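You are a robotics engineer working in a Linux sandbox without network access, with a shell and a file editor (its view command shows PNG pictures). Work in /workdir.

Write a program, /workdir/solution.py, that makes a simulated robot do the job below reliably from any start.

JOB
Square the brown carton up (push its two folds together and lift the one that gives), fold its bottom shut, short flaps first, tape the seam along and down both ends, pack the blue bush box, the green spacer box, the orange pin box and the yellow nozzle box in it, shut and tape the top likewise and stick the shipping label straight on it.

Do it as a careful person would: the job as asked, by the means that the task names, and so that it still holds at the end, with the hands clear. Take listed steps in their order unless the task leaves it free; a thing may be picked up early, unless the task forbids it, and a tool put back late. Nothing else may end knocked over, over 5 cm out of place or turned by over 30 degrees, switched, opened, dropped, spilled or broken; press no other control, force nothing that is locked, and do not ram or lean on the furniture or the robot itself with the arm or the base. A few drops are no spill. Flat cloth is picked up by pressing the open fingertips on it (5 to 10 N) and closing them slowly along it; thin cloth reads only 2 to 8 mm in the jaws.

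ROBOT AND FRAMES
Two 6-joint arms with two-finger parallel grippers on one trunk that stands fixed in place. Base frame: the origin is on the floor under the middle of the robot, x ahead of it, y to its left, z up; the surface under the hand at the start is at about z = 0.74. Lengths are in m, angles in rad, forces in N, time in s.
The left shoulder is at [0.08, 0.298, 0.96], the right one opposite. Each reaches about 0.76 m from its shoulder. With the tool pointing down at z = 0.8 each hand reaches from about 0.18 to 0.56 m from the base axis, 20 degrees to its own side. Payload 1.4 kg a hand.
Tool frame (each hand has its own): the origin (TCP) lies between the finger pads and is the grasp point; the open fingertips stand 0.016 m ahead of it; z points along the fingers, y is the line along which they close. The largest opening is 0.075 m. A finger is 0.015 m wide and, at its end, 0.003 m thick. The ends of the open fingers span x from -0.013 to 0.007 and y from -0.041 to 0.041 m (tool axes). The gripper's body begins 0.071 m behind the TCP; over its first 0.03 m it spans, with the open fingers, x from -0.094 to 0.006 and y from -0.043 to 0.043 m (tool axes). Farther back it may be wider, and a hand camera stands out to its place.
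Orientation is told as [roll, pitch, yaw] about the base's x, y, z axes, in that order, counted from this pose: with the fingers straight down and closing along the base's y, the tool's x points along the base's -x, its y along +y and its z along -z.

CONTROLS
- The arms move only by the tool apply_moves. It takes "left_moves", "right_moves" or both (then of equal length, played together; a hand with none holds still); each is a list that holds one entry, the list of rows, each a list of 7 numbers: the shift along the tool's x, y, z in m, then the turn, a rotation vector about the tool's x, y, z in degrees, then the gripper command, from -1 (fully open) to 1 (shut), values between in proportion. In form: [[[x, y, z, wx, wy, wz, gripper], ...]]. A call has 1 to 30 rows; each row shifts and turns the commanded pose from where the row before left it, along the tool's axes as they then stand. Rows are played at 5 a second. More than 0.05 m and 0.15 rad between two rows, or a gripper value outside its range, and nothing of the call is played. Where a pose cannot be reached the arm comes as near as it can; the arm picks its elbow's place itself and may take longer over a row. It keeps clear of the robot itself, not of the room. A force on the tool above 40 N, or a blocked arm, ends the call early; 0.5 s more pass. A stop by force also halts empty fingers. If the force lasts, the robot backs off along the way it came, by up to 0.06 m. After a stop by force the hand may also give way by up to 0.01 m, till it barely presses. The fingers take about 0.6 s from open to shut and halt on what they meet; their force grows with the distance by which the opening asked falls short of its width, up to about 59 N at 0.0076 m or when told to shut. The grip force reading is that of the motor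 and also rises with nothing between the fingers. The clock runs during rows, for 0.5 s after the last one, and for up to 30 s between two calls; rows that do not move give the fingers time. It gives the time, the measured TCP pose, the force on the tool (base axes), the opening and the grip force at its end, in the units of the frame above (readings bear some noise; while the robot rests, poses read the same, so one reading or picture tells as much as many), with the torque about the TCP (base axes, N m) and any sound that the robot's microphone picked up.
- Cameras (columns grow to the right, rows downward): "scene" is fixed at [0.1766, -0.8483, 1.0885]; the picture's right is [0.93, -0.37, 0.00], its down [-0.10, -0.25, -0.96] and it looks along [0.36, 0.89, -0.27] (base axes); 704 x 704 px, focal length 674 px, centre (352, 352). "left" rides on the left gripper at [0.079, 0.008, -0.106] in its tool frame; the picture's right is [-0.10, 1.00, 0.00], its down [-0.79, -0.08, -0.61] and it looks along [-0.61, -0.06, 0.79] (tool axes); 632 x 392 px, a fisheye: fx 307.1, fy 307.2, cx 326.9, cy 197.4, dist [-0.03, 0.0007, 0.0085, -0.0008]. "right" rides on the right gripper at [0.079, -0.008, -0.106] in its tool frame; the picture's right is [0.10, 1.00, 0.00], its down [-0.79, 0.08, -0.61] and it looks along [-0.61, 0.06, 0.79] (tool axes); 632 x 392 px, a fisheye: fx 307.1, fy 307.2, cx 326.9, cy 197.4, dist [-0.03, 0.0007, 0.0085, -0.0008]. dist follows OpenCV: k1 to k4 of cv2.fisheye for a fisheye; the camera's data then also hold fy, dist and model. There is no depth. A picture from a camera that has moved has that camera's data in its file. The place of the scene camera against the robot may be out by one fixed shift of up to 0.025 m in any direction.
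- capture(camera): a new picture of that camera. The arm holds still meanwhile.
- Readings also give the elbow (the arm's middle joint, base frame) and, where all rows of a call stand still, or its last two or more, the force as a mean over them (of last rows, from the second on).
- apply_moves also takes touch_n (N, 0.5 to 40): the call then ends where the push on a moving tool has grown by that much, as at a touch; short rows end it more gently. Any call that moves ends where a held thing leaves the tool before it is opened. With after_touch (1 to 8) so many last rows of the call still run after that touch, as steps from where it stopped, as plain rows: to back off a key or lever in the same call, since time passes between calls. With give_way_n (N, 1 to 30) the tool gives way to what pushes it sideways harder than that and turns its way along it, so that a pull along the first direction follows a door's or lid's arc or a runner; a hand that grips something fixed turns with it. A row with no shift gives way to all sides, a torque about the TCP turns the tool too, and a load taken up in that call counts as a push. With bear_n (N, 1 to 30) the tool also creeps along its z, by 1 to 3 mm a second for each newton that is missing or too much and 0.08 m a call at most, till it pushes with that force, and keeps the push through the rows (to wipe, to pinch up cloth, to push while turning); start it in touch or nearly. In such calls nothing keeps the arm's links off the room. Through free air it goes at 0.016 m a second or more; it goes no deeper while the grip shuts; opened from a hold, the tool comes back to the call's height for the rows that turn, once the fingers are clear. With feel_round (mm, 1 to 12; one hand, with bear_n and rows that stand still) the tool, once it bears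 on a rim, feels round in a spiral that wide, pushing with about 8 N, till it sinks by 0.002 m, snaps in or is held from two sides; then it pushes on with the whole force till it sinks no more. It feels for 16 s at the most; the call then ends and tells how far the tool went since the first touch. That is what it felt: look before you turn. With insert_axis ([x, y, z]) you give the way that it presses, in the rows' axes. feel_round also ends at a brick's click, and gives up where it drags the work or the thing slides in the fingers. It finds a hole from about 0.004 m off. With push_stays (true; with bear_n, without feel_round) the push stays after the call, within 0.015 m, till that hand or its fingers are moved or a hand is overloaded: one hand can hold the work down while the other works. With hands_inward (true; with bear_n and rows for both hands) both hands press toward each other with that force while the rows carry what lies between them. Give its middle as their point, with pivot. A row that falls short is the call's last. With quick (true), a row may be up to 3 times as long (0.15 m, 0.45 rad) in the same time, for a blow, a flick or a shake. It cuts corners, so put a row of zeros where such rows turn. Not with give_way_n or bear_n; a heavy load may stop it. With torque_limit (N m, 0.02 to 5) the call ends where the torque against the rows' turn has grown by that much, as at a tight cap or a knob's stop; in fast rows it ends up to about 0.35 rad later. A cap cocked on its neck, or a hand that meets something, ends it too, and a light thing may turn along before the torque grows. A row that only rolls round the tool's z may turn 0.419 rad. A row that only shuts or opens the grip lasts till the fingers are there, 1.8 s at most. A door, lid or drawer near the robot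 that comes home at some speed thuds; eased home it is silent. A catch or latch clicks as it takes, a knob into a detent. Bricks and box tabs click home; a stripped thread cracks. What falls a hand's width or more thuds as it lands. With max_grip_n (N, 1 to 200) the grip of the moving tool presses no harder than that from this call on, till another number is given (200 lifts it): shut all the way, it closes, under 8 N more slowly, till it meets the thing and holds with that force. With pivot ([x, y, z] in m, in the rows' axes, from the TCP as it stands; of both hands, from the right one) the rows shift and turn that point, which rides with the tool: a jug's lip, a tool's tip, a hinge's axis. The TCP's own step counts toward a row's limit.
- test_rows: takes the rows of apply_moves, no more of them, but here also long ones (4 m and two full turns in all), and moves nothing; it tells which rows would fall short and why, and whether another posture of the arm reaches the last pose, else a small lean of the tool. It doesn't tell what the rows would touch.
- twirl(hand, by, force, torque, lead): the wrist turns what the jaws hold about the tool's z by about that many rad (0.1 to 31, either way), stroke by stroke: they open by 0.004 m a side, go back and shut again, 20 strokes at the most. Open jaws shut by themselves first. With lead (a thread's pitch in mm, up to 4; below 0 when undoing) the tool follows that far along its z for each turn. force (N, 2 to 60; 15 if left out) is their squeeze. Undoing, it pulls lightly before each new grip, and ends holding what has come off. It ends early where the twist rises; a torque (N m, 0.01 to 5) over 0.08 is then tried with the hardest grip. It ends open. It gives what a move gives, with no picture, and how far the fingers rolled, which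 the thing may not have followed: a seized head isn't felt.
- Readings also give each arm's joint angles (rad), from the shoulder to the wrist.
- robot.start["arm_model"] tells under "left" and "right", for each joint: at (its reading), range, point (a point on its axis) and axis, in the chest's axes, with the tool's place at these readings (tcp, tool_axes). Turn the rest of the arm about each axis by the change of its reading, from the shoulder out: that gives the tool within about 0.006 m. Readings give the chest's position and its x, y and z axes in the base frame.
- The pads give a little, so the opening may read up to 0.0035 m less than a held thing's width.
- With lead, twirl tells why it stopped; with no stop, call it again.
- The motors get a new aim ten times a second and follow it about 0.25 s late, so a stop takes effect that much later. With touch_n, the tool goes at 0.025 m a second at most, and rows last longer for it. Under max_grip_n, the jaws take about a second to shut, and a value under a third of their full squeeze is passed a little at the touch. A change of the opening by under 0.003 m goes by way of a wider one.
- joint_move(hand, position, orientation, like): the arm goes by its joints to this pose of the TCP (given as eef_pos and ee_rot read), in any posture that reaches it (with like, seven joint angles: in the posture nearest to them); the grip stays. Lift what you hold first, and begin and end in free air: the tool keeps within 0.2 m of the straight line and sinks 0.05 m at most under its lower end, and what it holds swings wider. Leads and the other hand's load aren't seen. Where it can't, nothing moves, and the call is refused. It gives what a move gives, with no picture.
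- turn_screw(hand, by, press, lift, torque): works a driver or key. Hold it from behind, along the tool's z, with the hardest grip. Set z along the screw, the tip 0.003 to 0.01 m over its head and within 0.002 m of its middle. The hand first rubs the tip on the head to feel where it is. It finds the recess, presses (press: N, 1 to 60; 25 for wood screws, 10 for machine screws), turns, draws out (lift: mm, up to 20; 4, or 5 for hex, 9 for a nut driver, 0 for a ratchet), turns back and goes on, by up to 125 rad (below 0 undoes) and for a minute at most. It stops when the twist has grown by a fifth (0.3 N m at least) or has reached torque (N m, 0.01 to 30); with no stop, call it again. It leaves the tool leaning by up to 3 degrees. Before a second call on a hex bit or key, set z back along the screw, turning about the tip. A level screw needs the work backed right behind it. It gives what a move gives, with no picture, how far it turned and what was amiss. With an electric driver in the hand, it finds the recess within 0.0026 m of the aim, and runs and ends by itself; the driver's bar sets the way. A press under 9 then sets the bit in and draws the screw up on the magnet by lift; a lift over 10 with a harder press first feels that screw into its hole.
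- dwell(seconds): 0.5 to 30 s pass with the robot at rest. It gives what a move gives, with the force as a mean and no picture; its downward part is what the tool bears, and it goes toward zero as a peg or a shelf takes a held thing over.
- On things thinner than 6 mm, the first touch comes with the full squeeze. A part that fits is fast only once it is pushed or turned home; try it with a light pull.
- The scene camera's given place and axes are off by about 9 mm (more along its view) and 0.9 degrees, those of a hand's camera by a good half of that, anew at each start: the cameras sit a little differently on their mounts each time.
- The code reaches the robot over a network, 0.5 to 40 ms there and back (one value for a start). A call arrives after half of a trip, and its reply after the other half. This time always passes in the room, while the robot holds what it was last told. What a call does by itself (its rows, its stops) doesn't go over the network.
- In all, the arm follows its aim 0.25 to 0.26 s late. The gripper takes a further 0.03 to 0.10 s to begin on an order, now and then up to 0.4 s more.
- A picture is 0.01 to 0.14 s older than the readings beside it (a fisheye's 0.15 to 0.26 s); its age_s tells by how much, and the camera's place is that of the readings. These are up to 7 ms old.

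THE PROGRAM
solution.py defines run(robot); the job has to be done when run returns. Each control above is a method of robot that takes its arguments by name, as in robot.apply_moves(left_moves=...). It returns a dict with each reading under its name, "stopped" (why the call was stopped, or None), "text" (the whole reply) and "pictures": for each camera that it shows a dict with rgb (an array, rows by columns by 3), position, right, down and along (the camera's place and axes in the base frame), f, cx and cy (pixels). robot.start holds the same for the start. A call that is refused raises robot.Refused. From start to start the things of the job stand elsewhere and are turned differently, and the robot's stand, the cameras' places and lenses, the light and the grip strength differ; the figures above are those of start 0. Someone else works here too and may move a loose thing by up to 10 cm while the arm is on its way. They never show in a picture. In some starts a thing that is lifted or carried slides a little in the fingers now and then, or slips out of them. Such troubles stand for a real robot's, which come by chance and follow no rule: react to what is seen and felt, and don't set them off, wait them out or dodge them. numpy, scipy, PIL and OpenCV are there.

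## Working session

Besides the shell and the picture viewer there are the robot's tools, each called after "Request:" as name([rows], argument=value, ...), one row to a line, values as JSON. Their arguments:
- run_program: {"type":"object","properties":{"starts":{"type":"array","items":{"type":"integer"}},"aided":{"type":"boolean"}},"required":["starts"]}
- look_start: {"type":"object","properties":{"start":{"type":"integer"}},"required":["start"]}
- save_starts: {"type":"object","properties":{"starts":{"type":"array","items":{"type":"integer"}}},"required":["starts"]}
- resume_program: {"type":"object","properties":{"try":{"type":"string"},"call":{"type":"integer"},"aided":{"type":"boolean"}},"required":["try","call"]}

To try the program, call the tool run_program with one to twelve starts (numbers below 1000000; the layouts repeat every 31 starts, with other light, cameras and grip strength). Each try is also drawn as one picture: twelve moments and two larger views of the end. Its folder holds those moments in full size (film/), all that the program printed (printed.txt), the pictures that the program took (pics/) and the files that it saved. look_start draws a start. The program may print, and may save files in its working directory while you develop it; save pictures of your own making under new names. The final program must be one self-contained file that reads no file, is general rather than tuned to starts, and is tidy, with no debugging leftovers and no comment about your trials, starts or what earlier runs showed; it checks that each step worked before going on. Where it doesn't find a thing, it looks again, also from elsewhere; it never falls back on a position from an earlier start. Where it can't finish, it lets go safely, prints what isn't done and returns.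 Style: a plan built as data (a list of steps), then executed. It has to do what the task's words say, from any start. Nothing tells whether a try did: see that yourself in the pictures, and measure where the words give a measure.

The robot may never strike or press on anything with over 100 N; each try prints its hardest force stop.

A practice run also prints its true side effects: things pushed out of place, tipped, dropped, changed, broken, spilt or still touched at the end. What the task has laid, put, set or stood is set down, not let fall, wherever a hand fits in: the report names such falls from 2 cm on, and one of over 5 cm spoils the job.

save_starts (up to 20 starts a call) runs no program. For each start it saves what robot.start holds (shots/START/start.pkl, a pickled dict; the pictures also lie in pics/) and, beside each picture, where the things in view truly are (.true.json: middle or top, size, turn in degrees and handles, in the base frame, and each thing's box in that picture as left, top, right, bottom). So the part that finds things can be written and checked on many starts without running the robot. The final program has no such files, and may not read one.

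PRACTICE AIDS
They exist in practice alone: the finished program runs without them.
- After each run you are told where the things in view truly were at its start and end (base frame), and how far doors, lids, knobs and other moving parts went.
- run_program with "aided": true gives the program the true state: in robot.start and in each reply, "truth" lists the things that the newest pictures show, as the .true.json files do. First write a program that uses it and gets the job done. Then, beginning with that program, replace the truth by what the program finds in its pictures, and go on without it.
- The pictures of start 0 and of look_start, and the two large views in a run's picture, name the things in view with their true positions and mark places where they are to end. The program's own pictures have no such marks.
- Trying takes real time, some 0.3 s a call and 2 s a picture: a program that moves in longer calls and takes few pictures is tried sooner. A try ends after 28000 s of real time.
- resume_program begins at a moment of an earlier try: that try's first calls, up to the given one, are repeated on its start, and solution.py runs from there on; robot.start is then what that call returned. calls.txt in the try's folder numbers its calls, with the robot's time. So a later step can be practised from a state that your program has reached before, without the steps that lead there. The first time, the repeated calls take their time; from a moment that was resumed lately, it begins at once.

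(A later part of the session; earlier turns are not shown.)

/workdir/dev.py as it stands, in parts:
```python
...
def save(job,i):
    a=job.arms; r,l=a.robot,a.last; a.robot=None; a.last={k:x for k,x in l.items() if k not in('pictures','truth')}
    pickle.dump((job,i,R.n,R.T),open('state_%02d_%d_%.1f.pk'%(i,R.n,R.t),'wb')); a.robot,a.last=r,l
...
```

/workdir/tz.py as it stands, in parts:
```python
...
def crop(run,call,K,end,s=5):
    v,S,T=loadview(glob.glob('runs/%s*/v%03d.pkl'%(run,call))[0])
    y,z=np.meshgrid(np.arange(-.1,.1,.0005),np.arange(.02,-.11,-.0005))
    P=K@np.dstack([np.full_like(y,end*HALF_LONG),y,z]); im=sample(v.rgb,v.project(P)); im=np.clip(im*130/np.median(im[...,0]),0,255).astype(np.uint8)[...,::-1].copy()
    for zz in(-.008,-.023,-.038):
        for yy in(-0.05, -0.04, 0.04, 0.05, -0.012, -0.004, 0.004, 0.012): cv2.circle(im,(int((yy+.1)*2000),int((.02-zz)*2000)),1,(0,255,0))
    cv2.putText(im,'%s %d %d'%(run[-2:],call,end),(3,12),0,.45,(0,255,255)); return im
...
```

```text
truly, at the start (base frame, m): brown carton middle [0.48, -0.205, 0.742], turned -75.0 degrees; blue bush box middle [0.457, 0.002, 0.759], turned 176.0 degrees; brown carton inside top [0.437, -0.217, 0.828], turned -75.0 degrees; green spacer box middle [0.43, 0.169, 0.757], turned -56.0 degrees; orange pin box middle [0.633, -0.02, 0.755], turned 93.0 degrees; yellow nozzle box middle [0.604, 0.108, 0.758], turned 130.0 degrees; shipping label middle [0.746, 0.049, 0.815], turned -97.0 degrees; brown carton left bottom flap middle [0.384, -0.194, 0.749], turned to 0.0 degrees (shut 90.0, open 0.0); brown carton front bottom flap middle [0.389, -0.229, 0.742], turned to 0.0 degrees (shut 90.0, open 0.0); brown carton left wall middle [0.471, -0.171, 0.749], turned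 to 2.0 degrees (shut 90.0, open 0.0); brown carton left top flap middle [0.558, -0.148, 0.749], turned to 0.0 degrees (shut 90.0, open 0.0); brown carton back bottom flap middle [0.433, -0.394, 0.752], turned to 0.0 degrees (shut 90.0, open 0.0); brown carton front top flap middle [0.57, -0.181, 0.742], turned to 0.0 degrees (shut 90.0, open 0.0); brown carton back wall middle [0.524, -0.369, 0.752], turned to 178.0 degrees (shut 90.0, open 0.0); brown carton right bottom flap middle [0.446, -0.426, 0.745], turned to -0.0 degrees (shut 90.0, open 0.0); brown carton right wall middle [0.533, -0.403, 0.745], turned to 2.0 degrees (shut 90.0, open 0.0)
truly, at the end (base frame, m): brown carton middle [0.422, -0.164, 0.792], turned 154.0 degrees; shipping label middle [0.439, -0.12, 0.845], turned -118.0 degrees; brown carton front top flap middle [0.441, -0.125, 0.843], turned to 90.2 degrees (shut 90.0, open 0.0); brown carton right top flap middle [0.389, -0.05, 0.834], turned to 97.3 degrees (shut 90.0, open 0.0); brown carton left top flap middle [0.53, -0.121, 0.839], turned to 89.9 degrees (shut 90.0, open 0.0); brown carton right wall middle [0.351, -0.031, 0.792], turned to 89.5 degrees (shut 90.0, open 0.0); brown carton front bottom flap middle [0.441, -0.125, 0.742], turned to 90.0 degrees (shut 90.0, open 0.0); brown carton back top flap middle [0.479, -0.046, 0.843], turned to 90.1 degrees (shut 90.0, open 0.0); brown carton left wall middle [0.569, -0.14, 0.792], turned to 89.5 degrees (shut 90.0, open 0.0); notes bin middle [0.62, 0.265, 0.802], turned -90.0 degrees; red tape gun middle [0.54, -0.557, 0.769], turned 10.0 degrees
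truly, parts that move: brown carton left bottom flap turns from 90 (shut) to 0 (open) degrees: 0 at the start, 0 to 159.4 on the way, 89.7 at the end; brown carton front bottom flap turns from 90 (shut) to 0 (open) degrees: 0 at the start, -1.5 to 90.3 on the way, 90 at the end; brown carton left wall turns from 90 (shut) to 0 (open) degrees: 2 at the start, 2 to 135 on the way, 89.5 at the end; brown carton left top flap turns from 90 (shut) to 0 (open) degrees: 0 at the start, 0 to 101.6 on the way, 89.9 at the end; brown carton back bottom flap turns from 90 (shut) to 0 (open) degrees: 0 at the start, -0.1 to 90.3 on the way, 90 at the end; brown carton front top flap turns from 90 (shut) to 0 (open) degrees: 0 at the start, -1.2 to 90.3 on the way, 90.2 at the end; brown carton back wall turns from 90 (shut) to 0 (open) degrees: 178 at the start, 45 to 178 on the way, 90.5 at the end; brown carton right bottom flap turns from 90 (shut) to 0 (open) degrees: -0 at the start, -0 to 104.5 on the way, 89.7 at the end
Done.

start 1019: the program ran to its end; ended at 924 s after 603 calls; force stops 0; side effects: none; picture: runs/115_start1019/film.png
truly, at the start (base frame, m): brown carton middle [0.491, -0.15, 0.742], turned -98.0 degrees; blue bush box middle [0.284, 0.082, 0.759], turned -174.0 degrees; brown carton inside top [0.447, -0.143, 0.828], turned -98.0 degrees; green spacer box middle [0.271, 0.262, 0.757], turned -12.0 degrees; orange pin box middle [0.448, 0.053, 0.755], turned -95.0 degrees; yellow nozzle box middle [0.495, 0.163, 0.758], turned 65.0 degrees; shipping label middle [0.604, 0.065, 0.815], turned -77.0 degrees; brown carton left bottom flap middle [0.407, -0.102, 0.749], turned to 0.0 degrees (shut 90.0, open 0.0);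 brown carton front bottom flap middle [0.398, -0.136, 0.742], turned to 0.0 degrees (shut 90.0, open 0.0); brown carton back bottom flap middle [0.374, -0.304, 0.752], turned to 0.0 degrees (shut 90.0, open 0.0); brown carton left wall middle [0.496, -0.115, 0.749], turned to 2.0 degrees (shut 90.0, open 0.0); notes bin middle [0.47, 0.315, 0.802], turned -90.0 degrees; brown carton right bottom flap middle [0.373, -0.34, 0.745], turned to -0.0 degrees (shut 90.0, open 0.0); brown carton back wall middle [0.467, -0.318, 0.752], turned to 178.0 degrees (shut 90.0, open 0.0); brown carton right wall middle [0.462, -0.353, 0.745], turned to 2.0 degrees (shut 90.0, open 0.0); brown carton left top flap middle [0.585, -0.128, 0.749], turned to 0.0 degrees (shut 90.0, open 0.0)
truly, at the end (base frame, m): brown carton middle [0.382, -0.207, 0.792], turned 156.0 degrees; shipping label middle [0.396, -0.166, 0.845], turned -115.0 degrees; brown carton front top flap middle [0.399, -0.168, 0.843], turned to 90.2 degrees (shut 90.0, open 0.0); brown carton right top flap middle [0.343, -0.094, 0.832], turned to 99.1 degrees (shut 90.0, open 0.0); notes bin middle [0.47, 0.315, 0.802], turned -90.0 degrees; brown carton left top flap middle [0.487, -0.16, 0.839], turned to 89.9 degrees (shut 90.0, open 0.0); brown carton right wall middle [0.304, -0.077, 0.792], turned to 88.4 degrees (shut 90.0, open 0.0); brown carton back top flap middle [0.431, -0.086, 0.843], turned to 90.1 degrees (shut 90.0, open 0.0); brown carton front bottom flap middle [0.399, -0.168, 0.742], turned to 90.0 degrees (shut 90.0, open 0.0); brown carton left wall middle [0.526, -0.177, 0.792], turned to 88.4 degrees (shut 90.0, open 0.0); brown carton back wall middle [0.449, -0.047, 0.792], turned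 to 91.6 degrees (shut 90.0, open 0.0); red tape gun middle [0.473, -0.592, 0.769], turned -1.0 degrees
truly, parts that move: brown carton left bottom flap turns from 90 (shut) to 0 (open) degrees: 0 at the start, 0 to 163.9 on the way, 89.7 at the end; brown carton front bottom flap turns from 90 (shut) to 0 (open) degrees: 0 at the start, -2.7 to 90.3 on the way, 90 at the end; brown carton back bottom flap turns from 90 (shut) to 0 (open) degrees: 0 at the start, -1.3 to 90.3 on the way, 90 at the end; brown carton left wall turns from 90 (shut) to 0 (open) degrees: 2 at the start, 2 to 135 on the way, 88.4 at the end; brown carton right bottom flap turns from 90 (shut) to 0 (open) degrees: -0 at the start, -0 to 101.8 on the way, 89.7 at the end; brown carton back wall turns from 90 (shut) to 0 (open) degrees: 178 at the start, 45 to 178 on the way, 91.6 at the end; brown carton right wall turns from 90 (shut) to 0 (open) degrees: 2 at the start, 2 to 135 on the way, 88.4 at the end; brown carton left top flap turns from 90 (shut) to 0 (open) degrees: 0 at the start, 0 to 100.3 on the way, 89.9 at the end
Done.

start 1020: the program ran to its end; ended at 926 s after 600 calls; force stops 0; side effects: none; picture: runs/115_start1020/film.png
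truly, at the start (base frame, m): brown carton middle [0.408, -0.129, 0.742], turned -78.0 degrees; blue bush box middle [0.445, 0.084, 0.759], turned 123.0 degrees; brown carton inside top [0.364, -0.139, 0.828], turned -78.0 degrees; green spacer box middle [0.392, 0.24, 0.757], turned 25.0 degrees; orange pin box middle [0.567, 0.111, 0.755], turned -116.0 degrees; yellow nozzle box middle [0.492, 0.211, 0.758], turned 154.0 degrees; shipping label middle [0.696, 0.16, 0.815], turned -73.0 degrees; brown carton left bottom flap middle [0.313, -0.114, 0.749], turned to 0.0 degrees (shut 90.0, open 0.0); brown carton front bottom flap middle [0.316, -0.149, 0.742], turned to 0.0 degrees (shut 90.0, open 0.0); brown carton left wall middle [0.4, -0.095, 0.749], turned to 2.0 degrees (shut 90.0, open 0.0); brown carton left top flap middle [0.488, -0.076, 0.749], turned to 0.0 degrees (shut 90.0, open 0.0); brown carton front top flap middle [0.5, -0.11, 0.742], turned to 0.0 degrees (shut 90.0, open 0.0); brown carton back bottom flap middle [0.352, -0.315, 0.752], turned to 0.0 degrees (shut 90.0, open 0.0); brown carton back wall middle [0.444, -0.296, 0.752], turned to 178.0 degrees (shut 90.0, open 0.0); brown carton right bottom flap middle [0.363, -0.349, 0.745], turned to -0.0 degrees (shut 90.0, open 0.0); brown carton right wall middle [0.451, -0.33, 0.745], turned to 2.0 degrees (shut 90.0, open 0.0)
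truly, at the end (base frame, m): brown carton middle [0.386, -0.199, 0.792], turned 154.0 degrees; shipping label middle [0.408, -0.161, 0.845], turned -116.0 degrees; brown carton front top flap middle [0.404, -0.16, 0.843], turned to 90.1 degrees (shut 90.0, open 0.0); brown carton right top flap middle [0.351, -0.086, 0.833], turned to 97.6 degrees (shut 90.0, open 0.0); brown carton left top flap middle [0.493, -0.154, 0.839], turned to 89.9 degrees (shut 90.0, open 0.0); brown carton back top flap middle [0.441, -0.08, 0.843], turned to 90.1 degrees (shut 90.0, open 0.0); brown carton right wall middle [0.313, -0.067, 0.792], turned to 89.6 degrees (shut 90.0, open 0.0); brown carton front bottom flap middle [0.404, -0.16, 0.742], turned to 90.0 degrees (shut 90.0, open 0.0); brown carton left wall middle [0.533, -0.172, 0.792], turned to 89.6 degrees (shut 90.0, open 0.0); notes bin middle [0.57, 0.365, 0.802], turned -90.0 degrees; brown carton back bottom flap middle [0.441, -0.08, 0.742], turned to 90.0 degrees (shut 90.0, open 0.0); brown carton back wall middle [0.46, -0.041, 0.792], turned to 90.4 degrees (shut 90.0, open 0.0); red tape gun middle [0.583, -0.492, 0.769], turned 27.0 degrees
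truly, parts that move: brown carton left bottom flap turns from 90 (shut) to 0 (open) degrees: 0 at the start, 0 to 162.6 on the way, 89.7 at the end; brown carton front bottom flap turns from 90 (shut) to 0 (open) degrees: 0 at the start, -2 to 90.3 on the way, 90 at the end; brown carton left wall turns from 90 (shut) to 0 (open) degrees: 2 at the start, 2 to 135 on the way, 89.6 at the end; brown carton left top flap turns from 90 (shut) to 0 (open) degrees: 0 at the start, 0 to 98.3 on the way, 89.9 at the end; brown carton front top flap turns from 90 (shut) to 0 (open) degrees: 0 at the start, -0.8 to 90.3 on the way, 90.1 at the end; brown carton back bottom flap turns from 90 (shut) to 0 (open) degrees: 0 at the start, -1.5 to 90.3 on the way, 90 at the end; brown carton back wall turns from 90 (shut) to 0 (open) degrees: 178 at the start, 45 to 178 on the way, 90.4 at the end; brown carton right bottom flap turns from 90 (shut) to 0 (open) degrees: -0 at the start, -0 to 99.8 on the way, 89.7 at the end
Done.

start 1021: the program ran to its end; ended at 1020 s after 644 calls; force stops 0; side effects: none; picture: runs/115_start1021/film.png
truly, at the start (base frame, m): brown carton middle [0.441, -0.219, 0.742], turned -89.0 degrees; blue bush box middle [0.378, -0.01, 0.759], turned 111.0 degrees; brown carton inside top [0.396, -0.22, 0.828], turned -89.0 degrees; green spacer box middle [0.389, 0.14, 0.757], turned -17.0 degrees; orange pin box middle [0.729, -0.054, 0.755], turned -53.0 degrees; yellow nozzle box middle [0.511, 0.016, 0.758], turned -34.0 degrees; shipping label middle [0.648, 0.107, 0.815], turned -101.0 degrees; brown carton left bottom flap middle [0.35, -0.186, 0.749], turned to 0.0 degrees (shut 90.0, open 0.0); brown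 carton front bottom flap middle [0.347, -0.221, 0.742], turned to 0.0 degrees (shut 90.0, open 0.0); brown carton left wall middle [0.44, -0.184, 0.749], turned to 2.0 degrees (shut 90.0, open 0.0); brown carton back bottom flap middle [0.35, -0.391, 0.752], turned to 0.0 degrees (shut 90.0, open 0.0); brown carton back wall middle [0.444, -0.389, 0.752], turned to 178.0 degrees (shut 90.0, open 0.0); brown carton right bottom flap middle [0.355, -0.426, 0.745], turned to -0.0 degrees (shut 90.0, open 0.0); brown carton left top flap middle [0.53, -0.183, 0.749], turned to 0.0 degrees (shut 90.0, open 0.0); brown carton front top flap middle [0.535, -0.218, 0.742], turned to 0.0 degrees (shut 90.0, open 0.0); brown carton right wall middle [0.445, -0.425, 0.745], turned to 2.0 degrees (shut 90.0, open 0.0)
truly, at the end (base frame, m): brown carton middle [0.387, -0.203, 0.792], turned 153.0 degrees; shipping label middle [0.409, -0.166, 0.845], turned -116.0 degrees; brown carton front top flap middle [0.407, -0.165, 0.843], turned to 90.2 degrees (shut 90.0, open 0.0); brown carton right top flap middle [0.355, -0.088, 0.835], turned to 96.0 degrees (shut 90.0, open 0.0); brown carton left top flap middle [0.494, -0.161, 0.839], turned to 89.9 degrees (shut 90.0, open 0.0); brown carton back top flap middle [0.442, -0.085, 0.843], turned to 90.1 degrees (shut 90.0, open 0.0); brown carton right wall middle [0.316, -0.07, 0.792], turned to 88.4 degrees (shut 90.0, open 0.0); brown carton left wall middle [0.533, -0.179, 0.792], turned to 88.4 degrees (shut 90.0, open 0.0); notes bin middle [0.576, 0.264, 0.802], turned -90.0 degrees; brown carton back wall middle [0.462, -0.046, 0.792], turned to 91.6 degrees (shut 90.0, open 0.0)
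truly, parts that move: brown carton left bottom flap turns from 90 (shut) to 0 (open) degrees: 0 at the start, 0 to 164.2 on the way, 89.7 at the end; brown carton front bottom flap turns from 90 (shut) to 0 (open) degrees: 0 at the start, -1.6 to 90.3 on the way, 90 at the end; brown carton left wall turns from 90 (shut) to 0 (open) degrees: 2 at the start, 2 to 135 on the way, 88.4 at the end; brown carton back bottom flap turns from 90 (shut) to 0 (open) degrees: 0 at the start, -0.1 to 90.3 on the way, 90 at the end; brown carton back wall turns from 90 (shut) to 0 (open) degrees: 178 at the start, 45 to 178 on the way, 91.6 at the end; brown carton right bottom flap turns from 90 (shut) to 0 (open) degrees: -0 at the start, -0 to 101.1 on the way, 89.7 at the end; brown carton left top flap turns from 90 (shut) to 0 (open) degrees: 0 at the start, 0 to 99.4 on the way, 89.9 at the end; brown carton front top flap turns from 90 (shut) to 0 (open) degrees: 0 at the start, -1.2 to 90.3 on the way, 90.2 at the end
Done.

start 1022: the program ran to its end; ended at 942 s after 624 calls; force stops 0; side effects: none; picture: runs/115_start1022/film.png
truly, at the start (base frame, m): brown carton middle [0.438, -0.189, 0.742], turned -80.0 degrees; blue bush box middle [0.371, 0.037, 0.759], turned -40.0 degrees; brown carton inside top [0.394, -0.197, 0.828], turned -80.0 degrees; green spacer box middle [0.5, 0.005, 0.757], turned 61.0 degrees; orange pin box middle [0.593, -0.016, 0.755], turned 180.0 degrees; yellow nozzle box middle [0.51, 0.101, 0.758], turned -166.0 degrees; shipping label middle [0.714, 0.073, 0.815], turned -69.0 degrees; brown carton left bottom flap middle [0.344, -0.17, 0.749], turned to 0.0 degrees (shut 90.0, open 0.0); brown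 carton front bottom flap middle [0.346, -0.205, 0.742], turned to 0.0 degrees (shut 90.0, open 0.0); brown carton left wall middle [0.432, -0.154, 0.749], turned to 2.0 degrees (shut 90.0, open 0.0); brown carton back bottom flap middle [0.375, -0.372, 0.752], turned to 0.0 degrees (shut 90.0, open 0.0); brown carton back wall middle [0.468, -0.356, 0.752], turned to 178.0 degrees (shut 90.0, open 0.0); brown carton left top flap middle [0.521, -0.139, 0.749], turned to 0.0 degrees (shut 90.0, open 0.0); brown carton front top flap middle [0.531, -0.173, 0.742], turned to 0.0 degrees (shut 90.0, open 0.0); brown carton right bottom flap middle [0.385, -0.406, 0.745], turned to -0.0 degrees (shut 90.0, open 0.0); brown carton right wall middle [0.474, -0.391, 0.745], turned to 2.0 degrees (shut 90.0, open 0.0)
truly, at the end (base frame, m): brown carton middle [0.381, -0.2, 0.792], turned 157.0 degrees; shipping label middle [0.392, -0.166, 0.845], turned -114.0 degrees; brown carton front top flap middle [0.398, -0.16, 0.843], turned to 90.1 degrees (shut 90.0, open 0.0); brown carton right top flap middle [0.34, -0.088, 0.833], turned to 97.5 degrees (shut 90.0, open 0.0); brown carton left top flap middle [0.485, -0.151, 0.839], turned to 89.8 degrees (shut 90.0, open 0.0); brown carton right wall middle [0.3, -0.072, 0.792], turned to 88.4 degrees (shut 90.0, open 0.0); brown carton back top flap middle [0.427, -0.078, 0.843], turned to 90.1 degrees (shut 90.0, open 0.0); brown carton front bottom flap middle [0.398, -0.16, 0.742], turned to 90.0 degrees (shut 90.0, open 0.0); brown carton left wall middle [0.525, -0.166, 0.792], turned to 88.4 degrees (shut 90.0, open 0.0); notes bin middle [0.57, 0.265, 0.802], turned -90.0 degrees; brown carton back wall middle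 [0.444, -0.038, 0.792], turned to 91.6 degrees (shut 90.0, open 0.0); red tape gun middle [0.537, -0.577, 0.769], turned 18.0 degrees
truly, parts that move: brown carton left bottom flap turns from 90 (shut) to 0 (open) degrees: 0 at the start, 0 to 162 on the way, 89.7 at the end; brown carton front bottom flap turns from 90 (shut) to 0 (open) degrees: 0 at the start, -2.7 to 90.3 on the way, 90 at the end; brown carton left wall turns from 90 (shut) to 0 (open) degrees: 2 at the start, 2 to 135 on the way, 88.4 at the end; brown carton back bottom flap turns from 90 (shut) to 0 (open) degrees: 0 at the start, -1.9 to 90.3 on the way, 90 at the end; brown carton back wall turns from 90 (shut) to 0 (open) degrees: 178 at the start, 45 to 178 on the way, 91.6 at the end; brown carton left top flap turns from 90 (shut) to 0 (open) degrees: 0 at the start, 0 to 97.8 on the way, 89.8 at the end; brown carton front top flap turns from 90 (shut) to 0 (open) degrees: 0 at the start, -0.5 to 90.3 on the way, 90.1 at the end; brown carton right bottom flap turns from 90 (shut) to 0 (open) degrees: -0 at the start, -0 to 100.3 on the way, 89.7 at the end
Done.

start 1023: the program ran to its end; ended at 1018 s after 651 calls; force stops 1, the hardest at 43 N; side effects: none; picture: runs/115_start1023/film.png
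truly, at the start (base frame, m): brown carton middle [0.45, -0.045, 0.742], turned -90.0 degrees; blue bush box middle [0.367, 0.144, 0.759], turned -154.0 degrees; brown carton inside top [0.405, -0.045, 0.828], turned -90.0 degrees; green spacer box middle [0.307, 0.296, 0.757], turned -155.0 degrees; orange pin box middle [0.516, 0.154, 0.755], turned 67.0 degrees; yellow nozzle box middle [0.435, 0.281, 0.758], turned -174.0 degrees; shipping label middle [0.62, 0.205, 0.815], turned -90.0 degrees; brown carton front bottom flap middle [0.356, -0.045, 0.742], turned to 0.0 degrees (shut 90.0, open 0.0); brown carton left bottom flap middle [0.36, -0.01, 0.749], turned to 0.0 degrees (shut 90.0, open 0.0); brown carton back bottom flap middle [0.356, -0.215, 0.752], turned to 0.0 degrees (shut 90.0, open 0.0); brown carton left wall middle [0.45, -0.01, 0.749], turned to 2.0 degrees (shut 90.0, open 0.0); brown carton right bottom flap middle [0.36, -0.25, 0.745], turned to -0.0 degrees (shut 90.0, open 0.0); brown carton back wall middle [0.45, -0.215, 0.752], turned to 178.0 degrees (shut 90.0, open 0.0); brown carton right wall middle [0.45, -0.25, 0.745], turned to 2.0 degrees (shut 90.0, open 0.0); brown carton left top flap middle [0.54, -0.01, 0.749], turned to 0.0 degrees (shut 90.0, open 0.0); brown carton front top flap middle [0.544, -0.045, 0.742], turned to 0.0 degrees (shut 90.0, open 0.0)
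truly, at the end (base frame, m): brown carton middle [0.37, -0.2, 0.792], turned 151.0 degrees; shipping label middle [0.384, -0.176, 0.845], turned -121.0 degrees; brown carton front top flap middle [0.391, -0.162, 0.843], turned to 90.2 degrees (shut 90.0, open 0.0); brown carton right top flap middle [0.344, -0.087, 0.835], turned to 96.0 degrees (shut 90.0, open 0.0); brown carton left top flap middle [0.483, -0.162, 0.839], turned to 89.9 degrees (shut 90.0, open 0.0); brown carton back top flap middle [0.437, -0.087, 0.843], turned to 90.1 degrees (shut 90.0, open 0.0); notes bin middle [0.52, 0.415, 0.802], turned -90.0 degrees; brown carton right wall middle [0.307, -0.065, 0.792], turned to 91.2 degrees (shut 90.0, open 0.0); red tape gun middle [0.477, -0.46, 0.769], turned 10.0 degrees; brown carton left wall middle [0.52, -0.184, 0.792], turned to 91.2 degrees (shut 90.0, open 0.0); brown carton back bottom flap middle [0.437, -0.087, 0.742], turned to 90.0 degrees (shut 90.0, open 0.0); brown carton back wall middle [0.458, -0.05, 0.792], turned to 88.8 degrees (shut 90.0, open 0.0); small parcel tape roll middle [0.4, -0.66, 0.764], turned -90.0 degrees
truly, parts that move: brown carton front bottom flap turns from 90 (shut) to 0 (open) degrees: 0 at the start, -1.5 to 90.3 on the way, 90 at the end; brown carton left bottom flap turns from 90 (shut) to 0 (open) degrees: 0 at the start, 0 to 163.2 on the way, 89.7 at the end; brown carton back bottom flap turns from 90 (shut) to 0 (open) degrees: 0 at the start, 0 to 90.3 on the way, 90 at the end; brown carton left wall turns from 90 (shut) to 0 (open) degrees: 2 at the start, 2 to 135 on the way, 91.2 at the end; brown carton right bottom flap turns from 90 (shut) to 0 (open) degrees: -0 at the start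, -0 to 100.4 on the way, 89.7 at the end; brown carton back wall turns from 90 (shut) to 0 (open) degrees: 178 at the start, 45 to 178 on the way, 88.8 at the end; brown carton right wall turns from 90 (shut) to 0 (open) degrees: 2 at the start, 2 to 135 on the way, 91.2 at the end; brown carton left top flap turns from 90 (shut) to 0 (open) degrees: 0 at the start, -0.4 to 101.9 on the way, 89.9 at the end
Done.
```

```bash
cd /workdir && ls runs/115_start1013 runs/115_start1013/film | head -40; for s in 1013 1016 1018 1023; do echo == $s; grep -n -i "stop\|force" runs/115_start$s/calls.txt | head -20; done; head -5 runs/115_start1013/calls.txt
```

```text
runs/115_start1013:
calls.txt
film
film.png
pics
printed.txt
solution.py

runs/115_start1013/film:
00_0s.png
01_99s.png
02_172s.png
03_353s.png
04_453s.png
05_590s.png
06_688s.png
07_815s.png
08_898s.png
09_972s.png
10_1068s.png
11_1172s.png
== 1013
== 1016
== 1018
== 1023
1 2.0 s apply_moves
2 2.0 s capture
3 2.0 s capture
4 5.0 s apply_moves
5 5.0 s capture
```

View /workdir/runs/115_start1013/film.png

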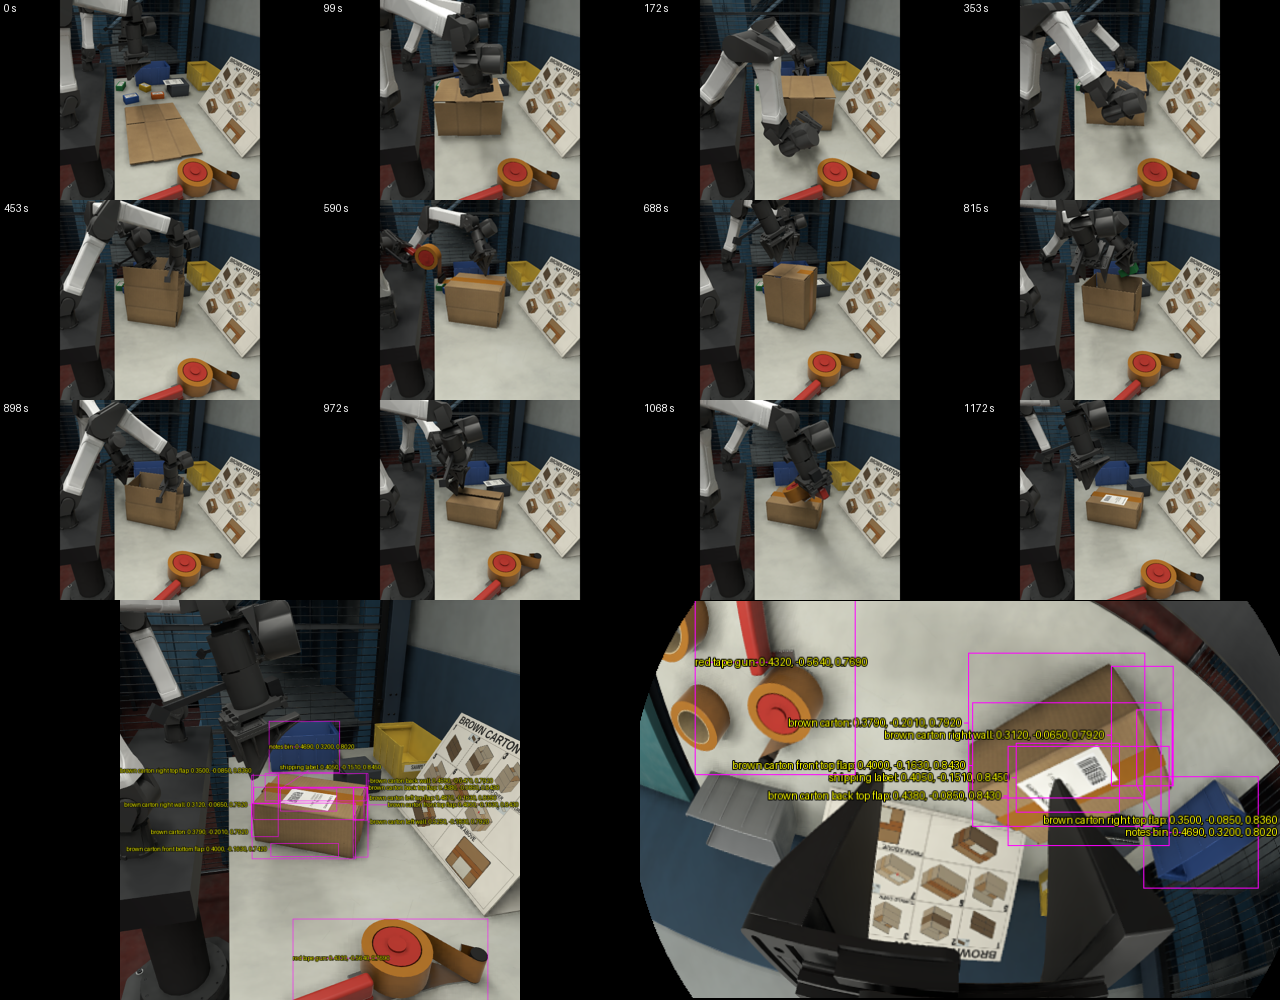

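```bash
cd /workdir && cat src/z_plan.py; python3 - <<'E'
import re
for s in (1013,1019):
    L=[l.split() for l in open(f'runs/115_start{s}/calls.txt')]
    out=[];pt=0
    for l in L:
        t=float(l[1])
        if t>480: break
        out.append(f"{l[0]}:{t:.0f}{l[3][0]}")
    print(s,' '.join(out))
E
ls runs/115_start1013/pics | grep png | head -90 | tr '\n' ' '
```

```text
PLAN = [
    ("look the table over", survey),
    ("make room for the carton", make_room),
    ("square the carton up", square_up),
    ("stand it bottom up", stand_bottom_up),
    ("bring it to the working place", steer),
    ("fold the bottom shut", fold_flaps),
    ("tape the bottom", tape_seam),
    ("turn the carton over", turn_over),
    ("bring it to the working place again", steer),
    ("pack the blue bush box", pack, "blue"),
    ("pack the green spacer box", pack, "green"),
    ("pack the orange pin box", pack, "orange"),
    ("pack the yellow nozzle box", pack, "yellow"),
    ("fold the top shut", fold_flaps),
    ("tape the top", tape_seam),
    ("put the tape gun back", return_gun),
    ("stick the label on", stick_label),
    ("take the hands clear", stand_clear),
]


def run(robot):
    job = Job(robot)
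    for number, (_, step, *details) in enumerate(PLAN):
        try:
            step(job, *details)
        except (Failed, robot.Refused) as trouble:
            print(f"Stopped: {trouble}.")
            print("Not done: " + "; ".join(title for title, *_ in PLAN[number:]) + ".")
            with suppress(Failed, robot.Refused):
                stand_clear(job)
            return
    print("Done.")
1013 1:2a 2:2c 3:2c 4:5a 5:5c 6:5c 7:9a 8:9c 9:9c 10:12a 11:12c 12:12c 13:16a 14:16c 15:16c 16:20a 17:20c 18:20c 19:22a 20:22c 21:37a 22:41a 23:41c 24:42a 25:44a 26:46a 27:47a 28:49a 29:50a 30:51a 31:53a 32:57a 33:59a 34:59c 35:59c 36:59c 37:63a 38:63c 39:63c 40:63c 41:67a 42:68a 43:68c 44:68c 45:68c 46:75a 47:76a 48:77a 49:78a 50:79a 51:82a 52:84a 53:91a 54:95a 55:99a 56:102a 57:102c 58:102c 59:102c 60:102c 61:103c 62:103c 63:110a 64:113a 65:120a 66:120c 67:120c 68:120c 69:122a 70:128a 71:135a 72:136a 73:144a 74:147a 75:147c 76:147c 77:147c 78:159a 79:160a 80:161a 81:162a 82:163a 83:170a 84:172a 85:172c 86:172c 87:172c 88:174a 89:180a 90:181a 91:188a 92:189a 93:190a 94:198a 95:201a 96:201c 97:201c 98:201c 99:206a 100:209a 101:213a 102:216a 103:219a 104:222a 105:222c 106:222c 107:222c 108:231a 109:232a 110:240a 111:242a 112:242c 113:242c 114:242c 115:244a 116:250a 117:252a 118:259a 119:260a 120:268a 121:271a 122:271c 123:271c 124:271c 125:276a 126:278a 127:283a 128:286a 129:289a 130:292a 131:292c 132:292c 133:292c 134:300a 135:302a 136:309a 137:312a 138:312c 139:312c 140:312c 141:313a 142:314a 143:316a 144:322a 145:322a 146:330a 147:333a 148:333c 149:334c 150:334c 151:345a 152:353a 153:356a 154:356c 155:356c 156:356c 157:358a 158:364a 159:366a 160:373a 161:374a 162:381a 163:385a 164:385c 165:385c 166:385c 167:390a 168:393a 169:393c 170:393c 171:393c 172:395a 173:401a 174:401c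 175:401c 176:401c 177:402a 178:405a 179:405c 180:405c 181:405c 182:408a 183:411a 184:411c 185:411c 186:411c 187:416a 188:420a 189:420c 190:420c 191:420c 192:422a 193:422a 194:423a 195:424a 196:425a 197:426a 198:427a 199:427a 200:428a 201:429a 202:429a 203:430a 204:431a 205:432a 206:433a 207:433c 208:433c 209:433c 210:436a 211:437a 212:437a 213:438a 214:439a 215:440a 216:440a 217:441a 218:442a 219:442a 220:443a 221:444a 222:445a 223:446a 224:448a 225:449a 226:449a 227:450a 228:451a 229:452a 230:453a 231:453c 232:453c 233:453c 234:454a 235:455a 236:456a 237:456a 238:463a 239:466a 240:468a 241:468c 242:468c 243:468c 244:471a 245:472a 246:473a 247:474a 248:474a 249:479a 250:480a
1019 1:2a 2:2c 3:2c 4:5a 5:5c 6:5c 7:9a 8:9c 9:9c 10:12a 11:12c 12:12c 13:17a 14:17c 15:17c 16:21a 17:21c 18:21c 19:23a 20:23c 21:39a 22:42a 23:42c 24:42c 25:42c 26:47a 27:47c 28:47c 29:47c 30:49a 31:50a 32:50c 33:50c 34:50c 35:54a 36:54c 37:54c 38:54c 39:57a 40:58a 41:58c 42:58c 43:58c 44:65a 45:66a 46:67a 47:68a 48:69a 49:72a 50:74a 51:81a 52:85a 53:89a 54:92a 55:92c 56:92c 57:92c 58:93c 59:93c 60:93c 61:101a 62:102a 63:109a 64:110a 65:110c 66:110c 67:110c 68:112a 69:118a 70:126a 71:126a 72:134a 73:140a 74:140c 75:140c 76:140c 77:146a 78:148a 79:148c 80:148c 81:148c 82:151a 83:157a 84:157c 85:157c 86:157c 87:161a 88:164a 89:164c 90:164c 91:164c 92:166a 93:167a 94:168a 95:169a 96:170a 97:171a 98:172a 99:172a 100:173a 101:174a 102:175a 103:175a 104:176a 105:177a 106:178a 107:178c 108:178c 109:178c 110:181a 111:182a 112:183a 113:184a 114:185a 115:186a 116:186a 117:187a 118:188a 119:189a 120:189a 121:190a 122:191a 123:192a 124:194a 125:195a 126:196a 127:196a 128:197a 129:198a 130:198a 131:198c 132:199c 133:199c 134:200a 135:201a 136:202a 137:202a 138:209a 139:212a 140:214a 141:214c 142:214c 143:214c 144:217a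 145:218a 146:219a 147:220a 148:220a 149:225a 150:226a 151:227a 152:228a 153:228a 154:229a 155:230a 156:231a 157:232a 158:233a 159:234a 160:234a 161:235a 162:239a 163:239c 164:240c 165:240c 166:241a 167:242a 168:243a 169:243a 170:244a 171:245a 172:246a 173:246a 174:247a 175:249a 176:250a 177:251a 178:256a 179:256c 180:256c 181:256c 182:260a 183:260c 184:262a 185:264a 186:265a 187:267a 188:268a 189:269a 190:272a 191:272c 192:279a 193:280a 194:280c 195:281a 196:283a 197:284a 198:289a 199:295a 200:296a 201:296c 202:296c 203:297a 204:299a 205:300a 206:301a 207:302a 208:302a 209:303a 210:304a 211:305a 212:306a 213:307a 214:309a 215:309c 216:309c 217:310a 218:311a 219:312a 220:313a 221:314a 222:315a 223:316a 224:317a 225:318a 226:322a 227:323a 228:324a 229:325a 230:326a 231:327a 232:328a 233:330a 234:331a 235:332a 236:334a 237:336a 238:336a 239:338a 240:339a 241:340a 242:341a 243:342a 244:343a 245:344a 246:346a 247:346a 248:347a 249:349a 250:350a 251:351a 252:352a 253:353a 254:354a 255:355a 256:358a 257:360a 258:362a 259:369a 260:374a 261:375a 262:377a 263:380a 264:383a 265:390a 266:392a 267:392c 268:392c 269:392c 270:392c 271:392c 272:392c 273:398a 274:405a 275:408a 276:408c 277:408c 278:408c 279:410a 280:416a 281:417a 282:425a 283:426a 284:433a 285:437a 286:437c 287:437c 288:437c 289:441c 290:441c 291:441c 292:450a 293:451a 294:458a 295:460a 296:460c 297:460c 298:460c 299:462a 300:468a 301:470a 302:477a 303:478a
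000_left.png 000_right.png 000_scene.png 002_left.png 003_right.png 005_left.png 006_right.png 009_left.png 010_right.png 013_left.png 014_right.png 016_left.png 017_right.png 020_left.png 021_right.png 023_scene.png 027_left.png 041_left.png 042_right.png 043_scene.png 045_left.png 046_right.png 047_scene.png 051_left.png 052_right.png 053_scene.png 069_left.png 070_right.png 071_scene.png 072_left.png 073_right.png 074_scene.png 080_left.png 081_right.png 082_scene.png 092_left.png 093_right.png 094_scene.png 104_left.png 105_right.png 106_scene.png 117_left.png 118_right.png 119_scene.png 127_left.png 128_right.png 129_scene.png 135_left.png 136_right.png 137_scene.png 146_left.png 147_right.png 148_scene.png 156_left.png 157_right.png 158_scene.png 164_left.png 165_right.png 166_scene.png 175_left.png 176_right.png 177_scene.png 182_left.png 183_right.png 184_scene.png 193_left.png 194_right.png 195_scene.png 198_left.png 199_right.png 200_scene.png 203_left.png 204_right.png 205_scene.png 208_left.png 209_right.png 210_scene.png 213_left.png 214_right.png 215_scene.png 218_left.png 219_right.png 220_scene.png 236_left.png 237_right.png 238_scene.png 260_left.png 261_right.png 262_scene.png 270_left.png 
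```

```bash
cd /workdir && python3 - <<'E'
from PIL import Image, ImageDraw
import glob
W=420
im=Image.new('RGB',(W*4,300*3))
for i,s in enumerate(range(1012,1024)):
    f=sorted(glob.glob(f'runs/115_start{s}/film/11_*.png'))[0]
    a=Image.open(f).convert('RGB')
    k=a.size[0]/704
    c=a.crop((int(200*k),int(260*k),int(540*k),int(503*k))).resize((W,300),Image.LANCZOS)
    ImageDraw.Draw(c).text((4,4),str(s),fill='yellow')
    im.paste(c,((i%4)*W,(i//4)*300))
im.save('m.png'); print(a.size)
E
```

```text
(640, 400)
```

View /workdir/m.png

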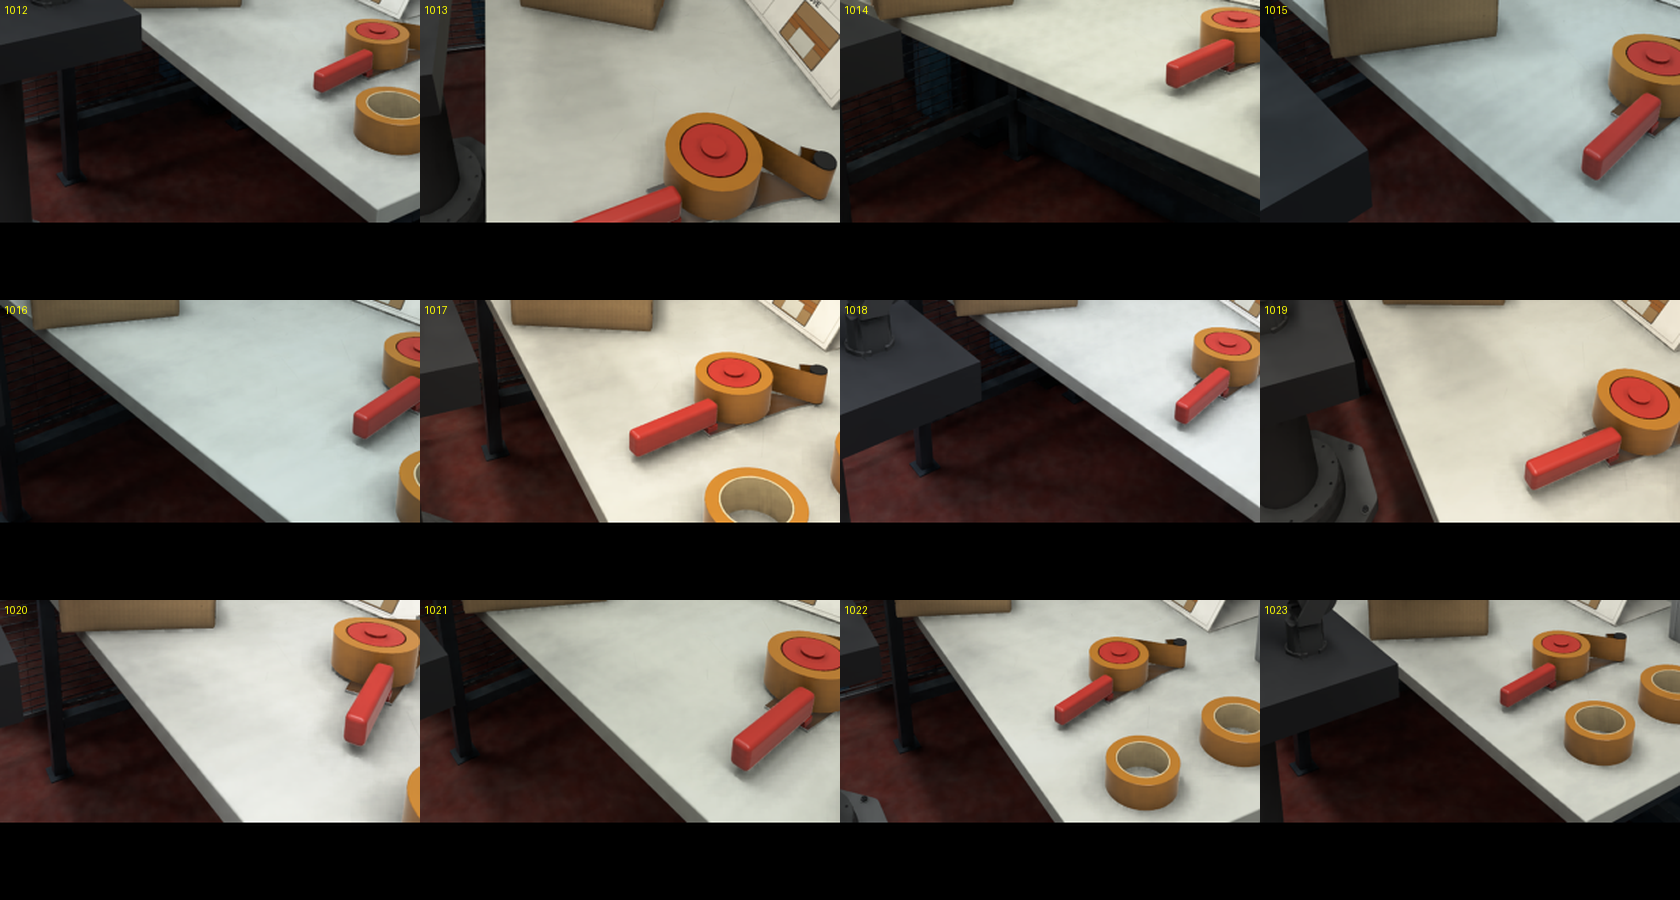

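```bash
cd /workdir && cat > ends.py <<'E'
from PIL import Image, ImageDraw
import glob,sys
W=420
run,a0=sys.argv[1],int(sys.argv[2])
im=Image.new('RGB',(W*4,315*3))
for i,s in enumerate(range(a0,a0+12)):
    f=sorted(glob.glob(f'runs/{run}_start{s}/film/11_*.png'))[0]
    a=Image.open(f).convert('RGB')
    c=a.crop((160,110,400,290)).resize((W,315),Image.LANCZOS)
    ImageDraw.Draw(c).text((4,4),str(s),fill='yellow')
    im.paste(c,((i%4)*W,(i//4)*315))
im.save('ends.png')
E
python3 ends.py 115 1012; cd runs/115_start1013/pics; python3 /workdir/mont.py 4 420 074_scene.png 082_scene.png 094_scene.png 106_scene.png 119_scene.png 129_scene.png 137_scene.png 148_scene.png 158_scene.png 166_scene.png 177_scene.png 184_scene.png 195_scene.png 200_scene.png 205_scene.png 210_scene.png; ls m.png /workdir/m.png -la; cd /workdir; sed -n '/^def stand_bottom_up/,$p' src/i_carton.py | head -5; grep -n "^def " src/i_carton.py
```

```text
-rw-r--r-- 1 agent agent 4224554 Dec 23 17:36 /workdir/m.png
def stand_bottom_up(job):
    bench = job.bench
    goal = placed(bench.work.p[0] + 0.01, (bench.carton.pose.p[1] + bench.work.p[1]) / 2, -12)
    shape = tip_over(job, ON_ITS_SIDE, CROSSWISE, 0.02 * EZ, goal)
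    bench.stand(shape.place.turned(EZ, -90).moved((HALF_TUBE + HINGE) * EZ), OPEN)
16:def first_good(rated, enough):
26:def best_of(hand, choices, track, obstacles=(), gap=0.0, enough=0.03):
42:def look_round(job, target, step_back, free=HANDS):
49:def fit_half_open(job, views):
57:def find_flat(job):
72:def fit_carton(job, views, guess, *form, **spreads):
86:def locate_carton(job, target, fit, step_back=0, free=HANDS, views=None):
98:def find_carton(job, *guesses, **looking):
117:def find_resting(job, guess, form, **looking):
123:def slide_flat(job):
150:def squeezing(tube, angle, force, off=-0.004, up=0.0, **pace):
160:def pop_open(job, force):
173:def raise_walls(job, tube):
196:def lay_flat(job):
203:def fold_past_square(job, tube):
212:def square_again(job, shape):
221:def square_up(job):
240:def rolling(shape, start, end, obstacles):
259:def roll(arms, tracks, force):
277:def landing_places(bench, goal):
282:def tip_over(job, before, after, grip, goal):
317:def stand_bottom_up(job):
324:def turn_over(job):ls: cannot access 'm.png': No such file or directory
```

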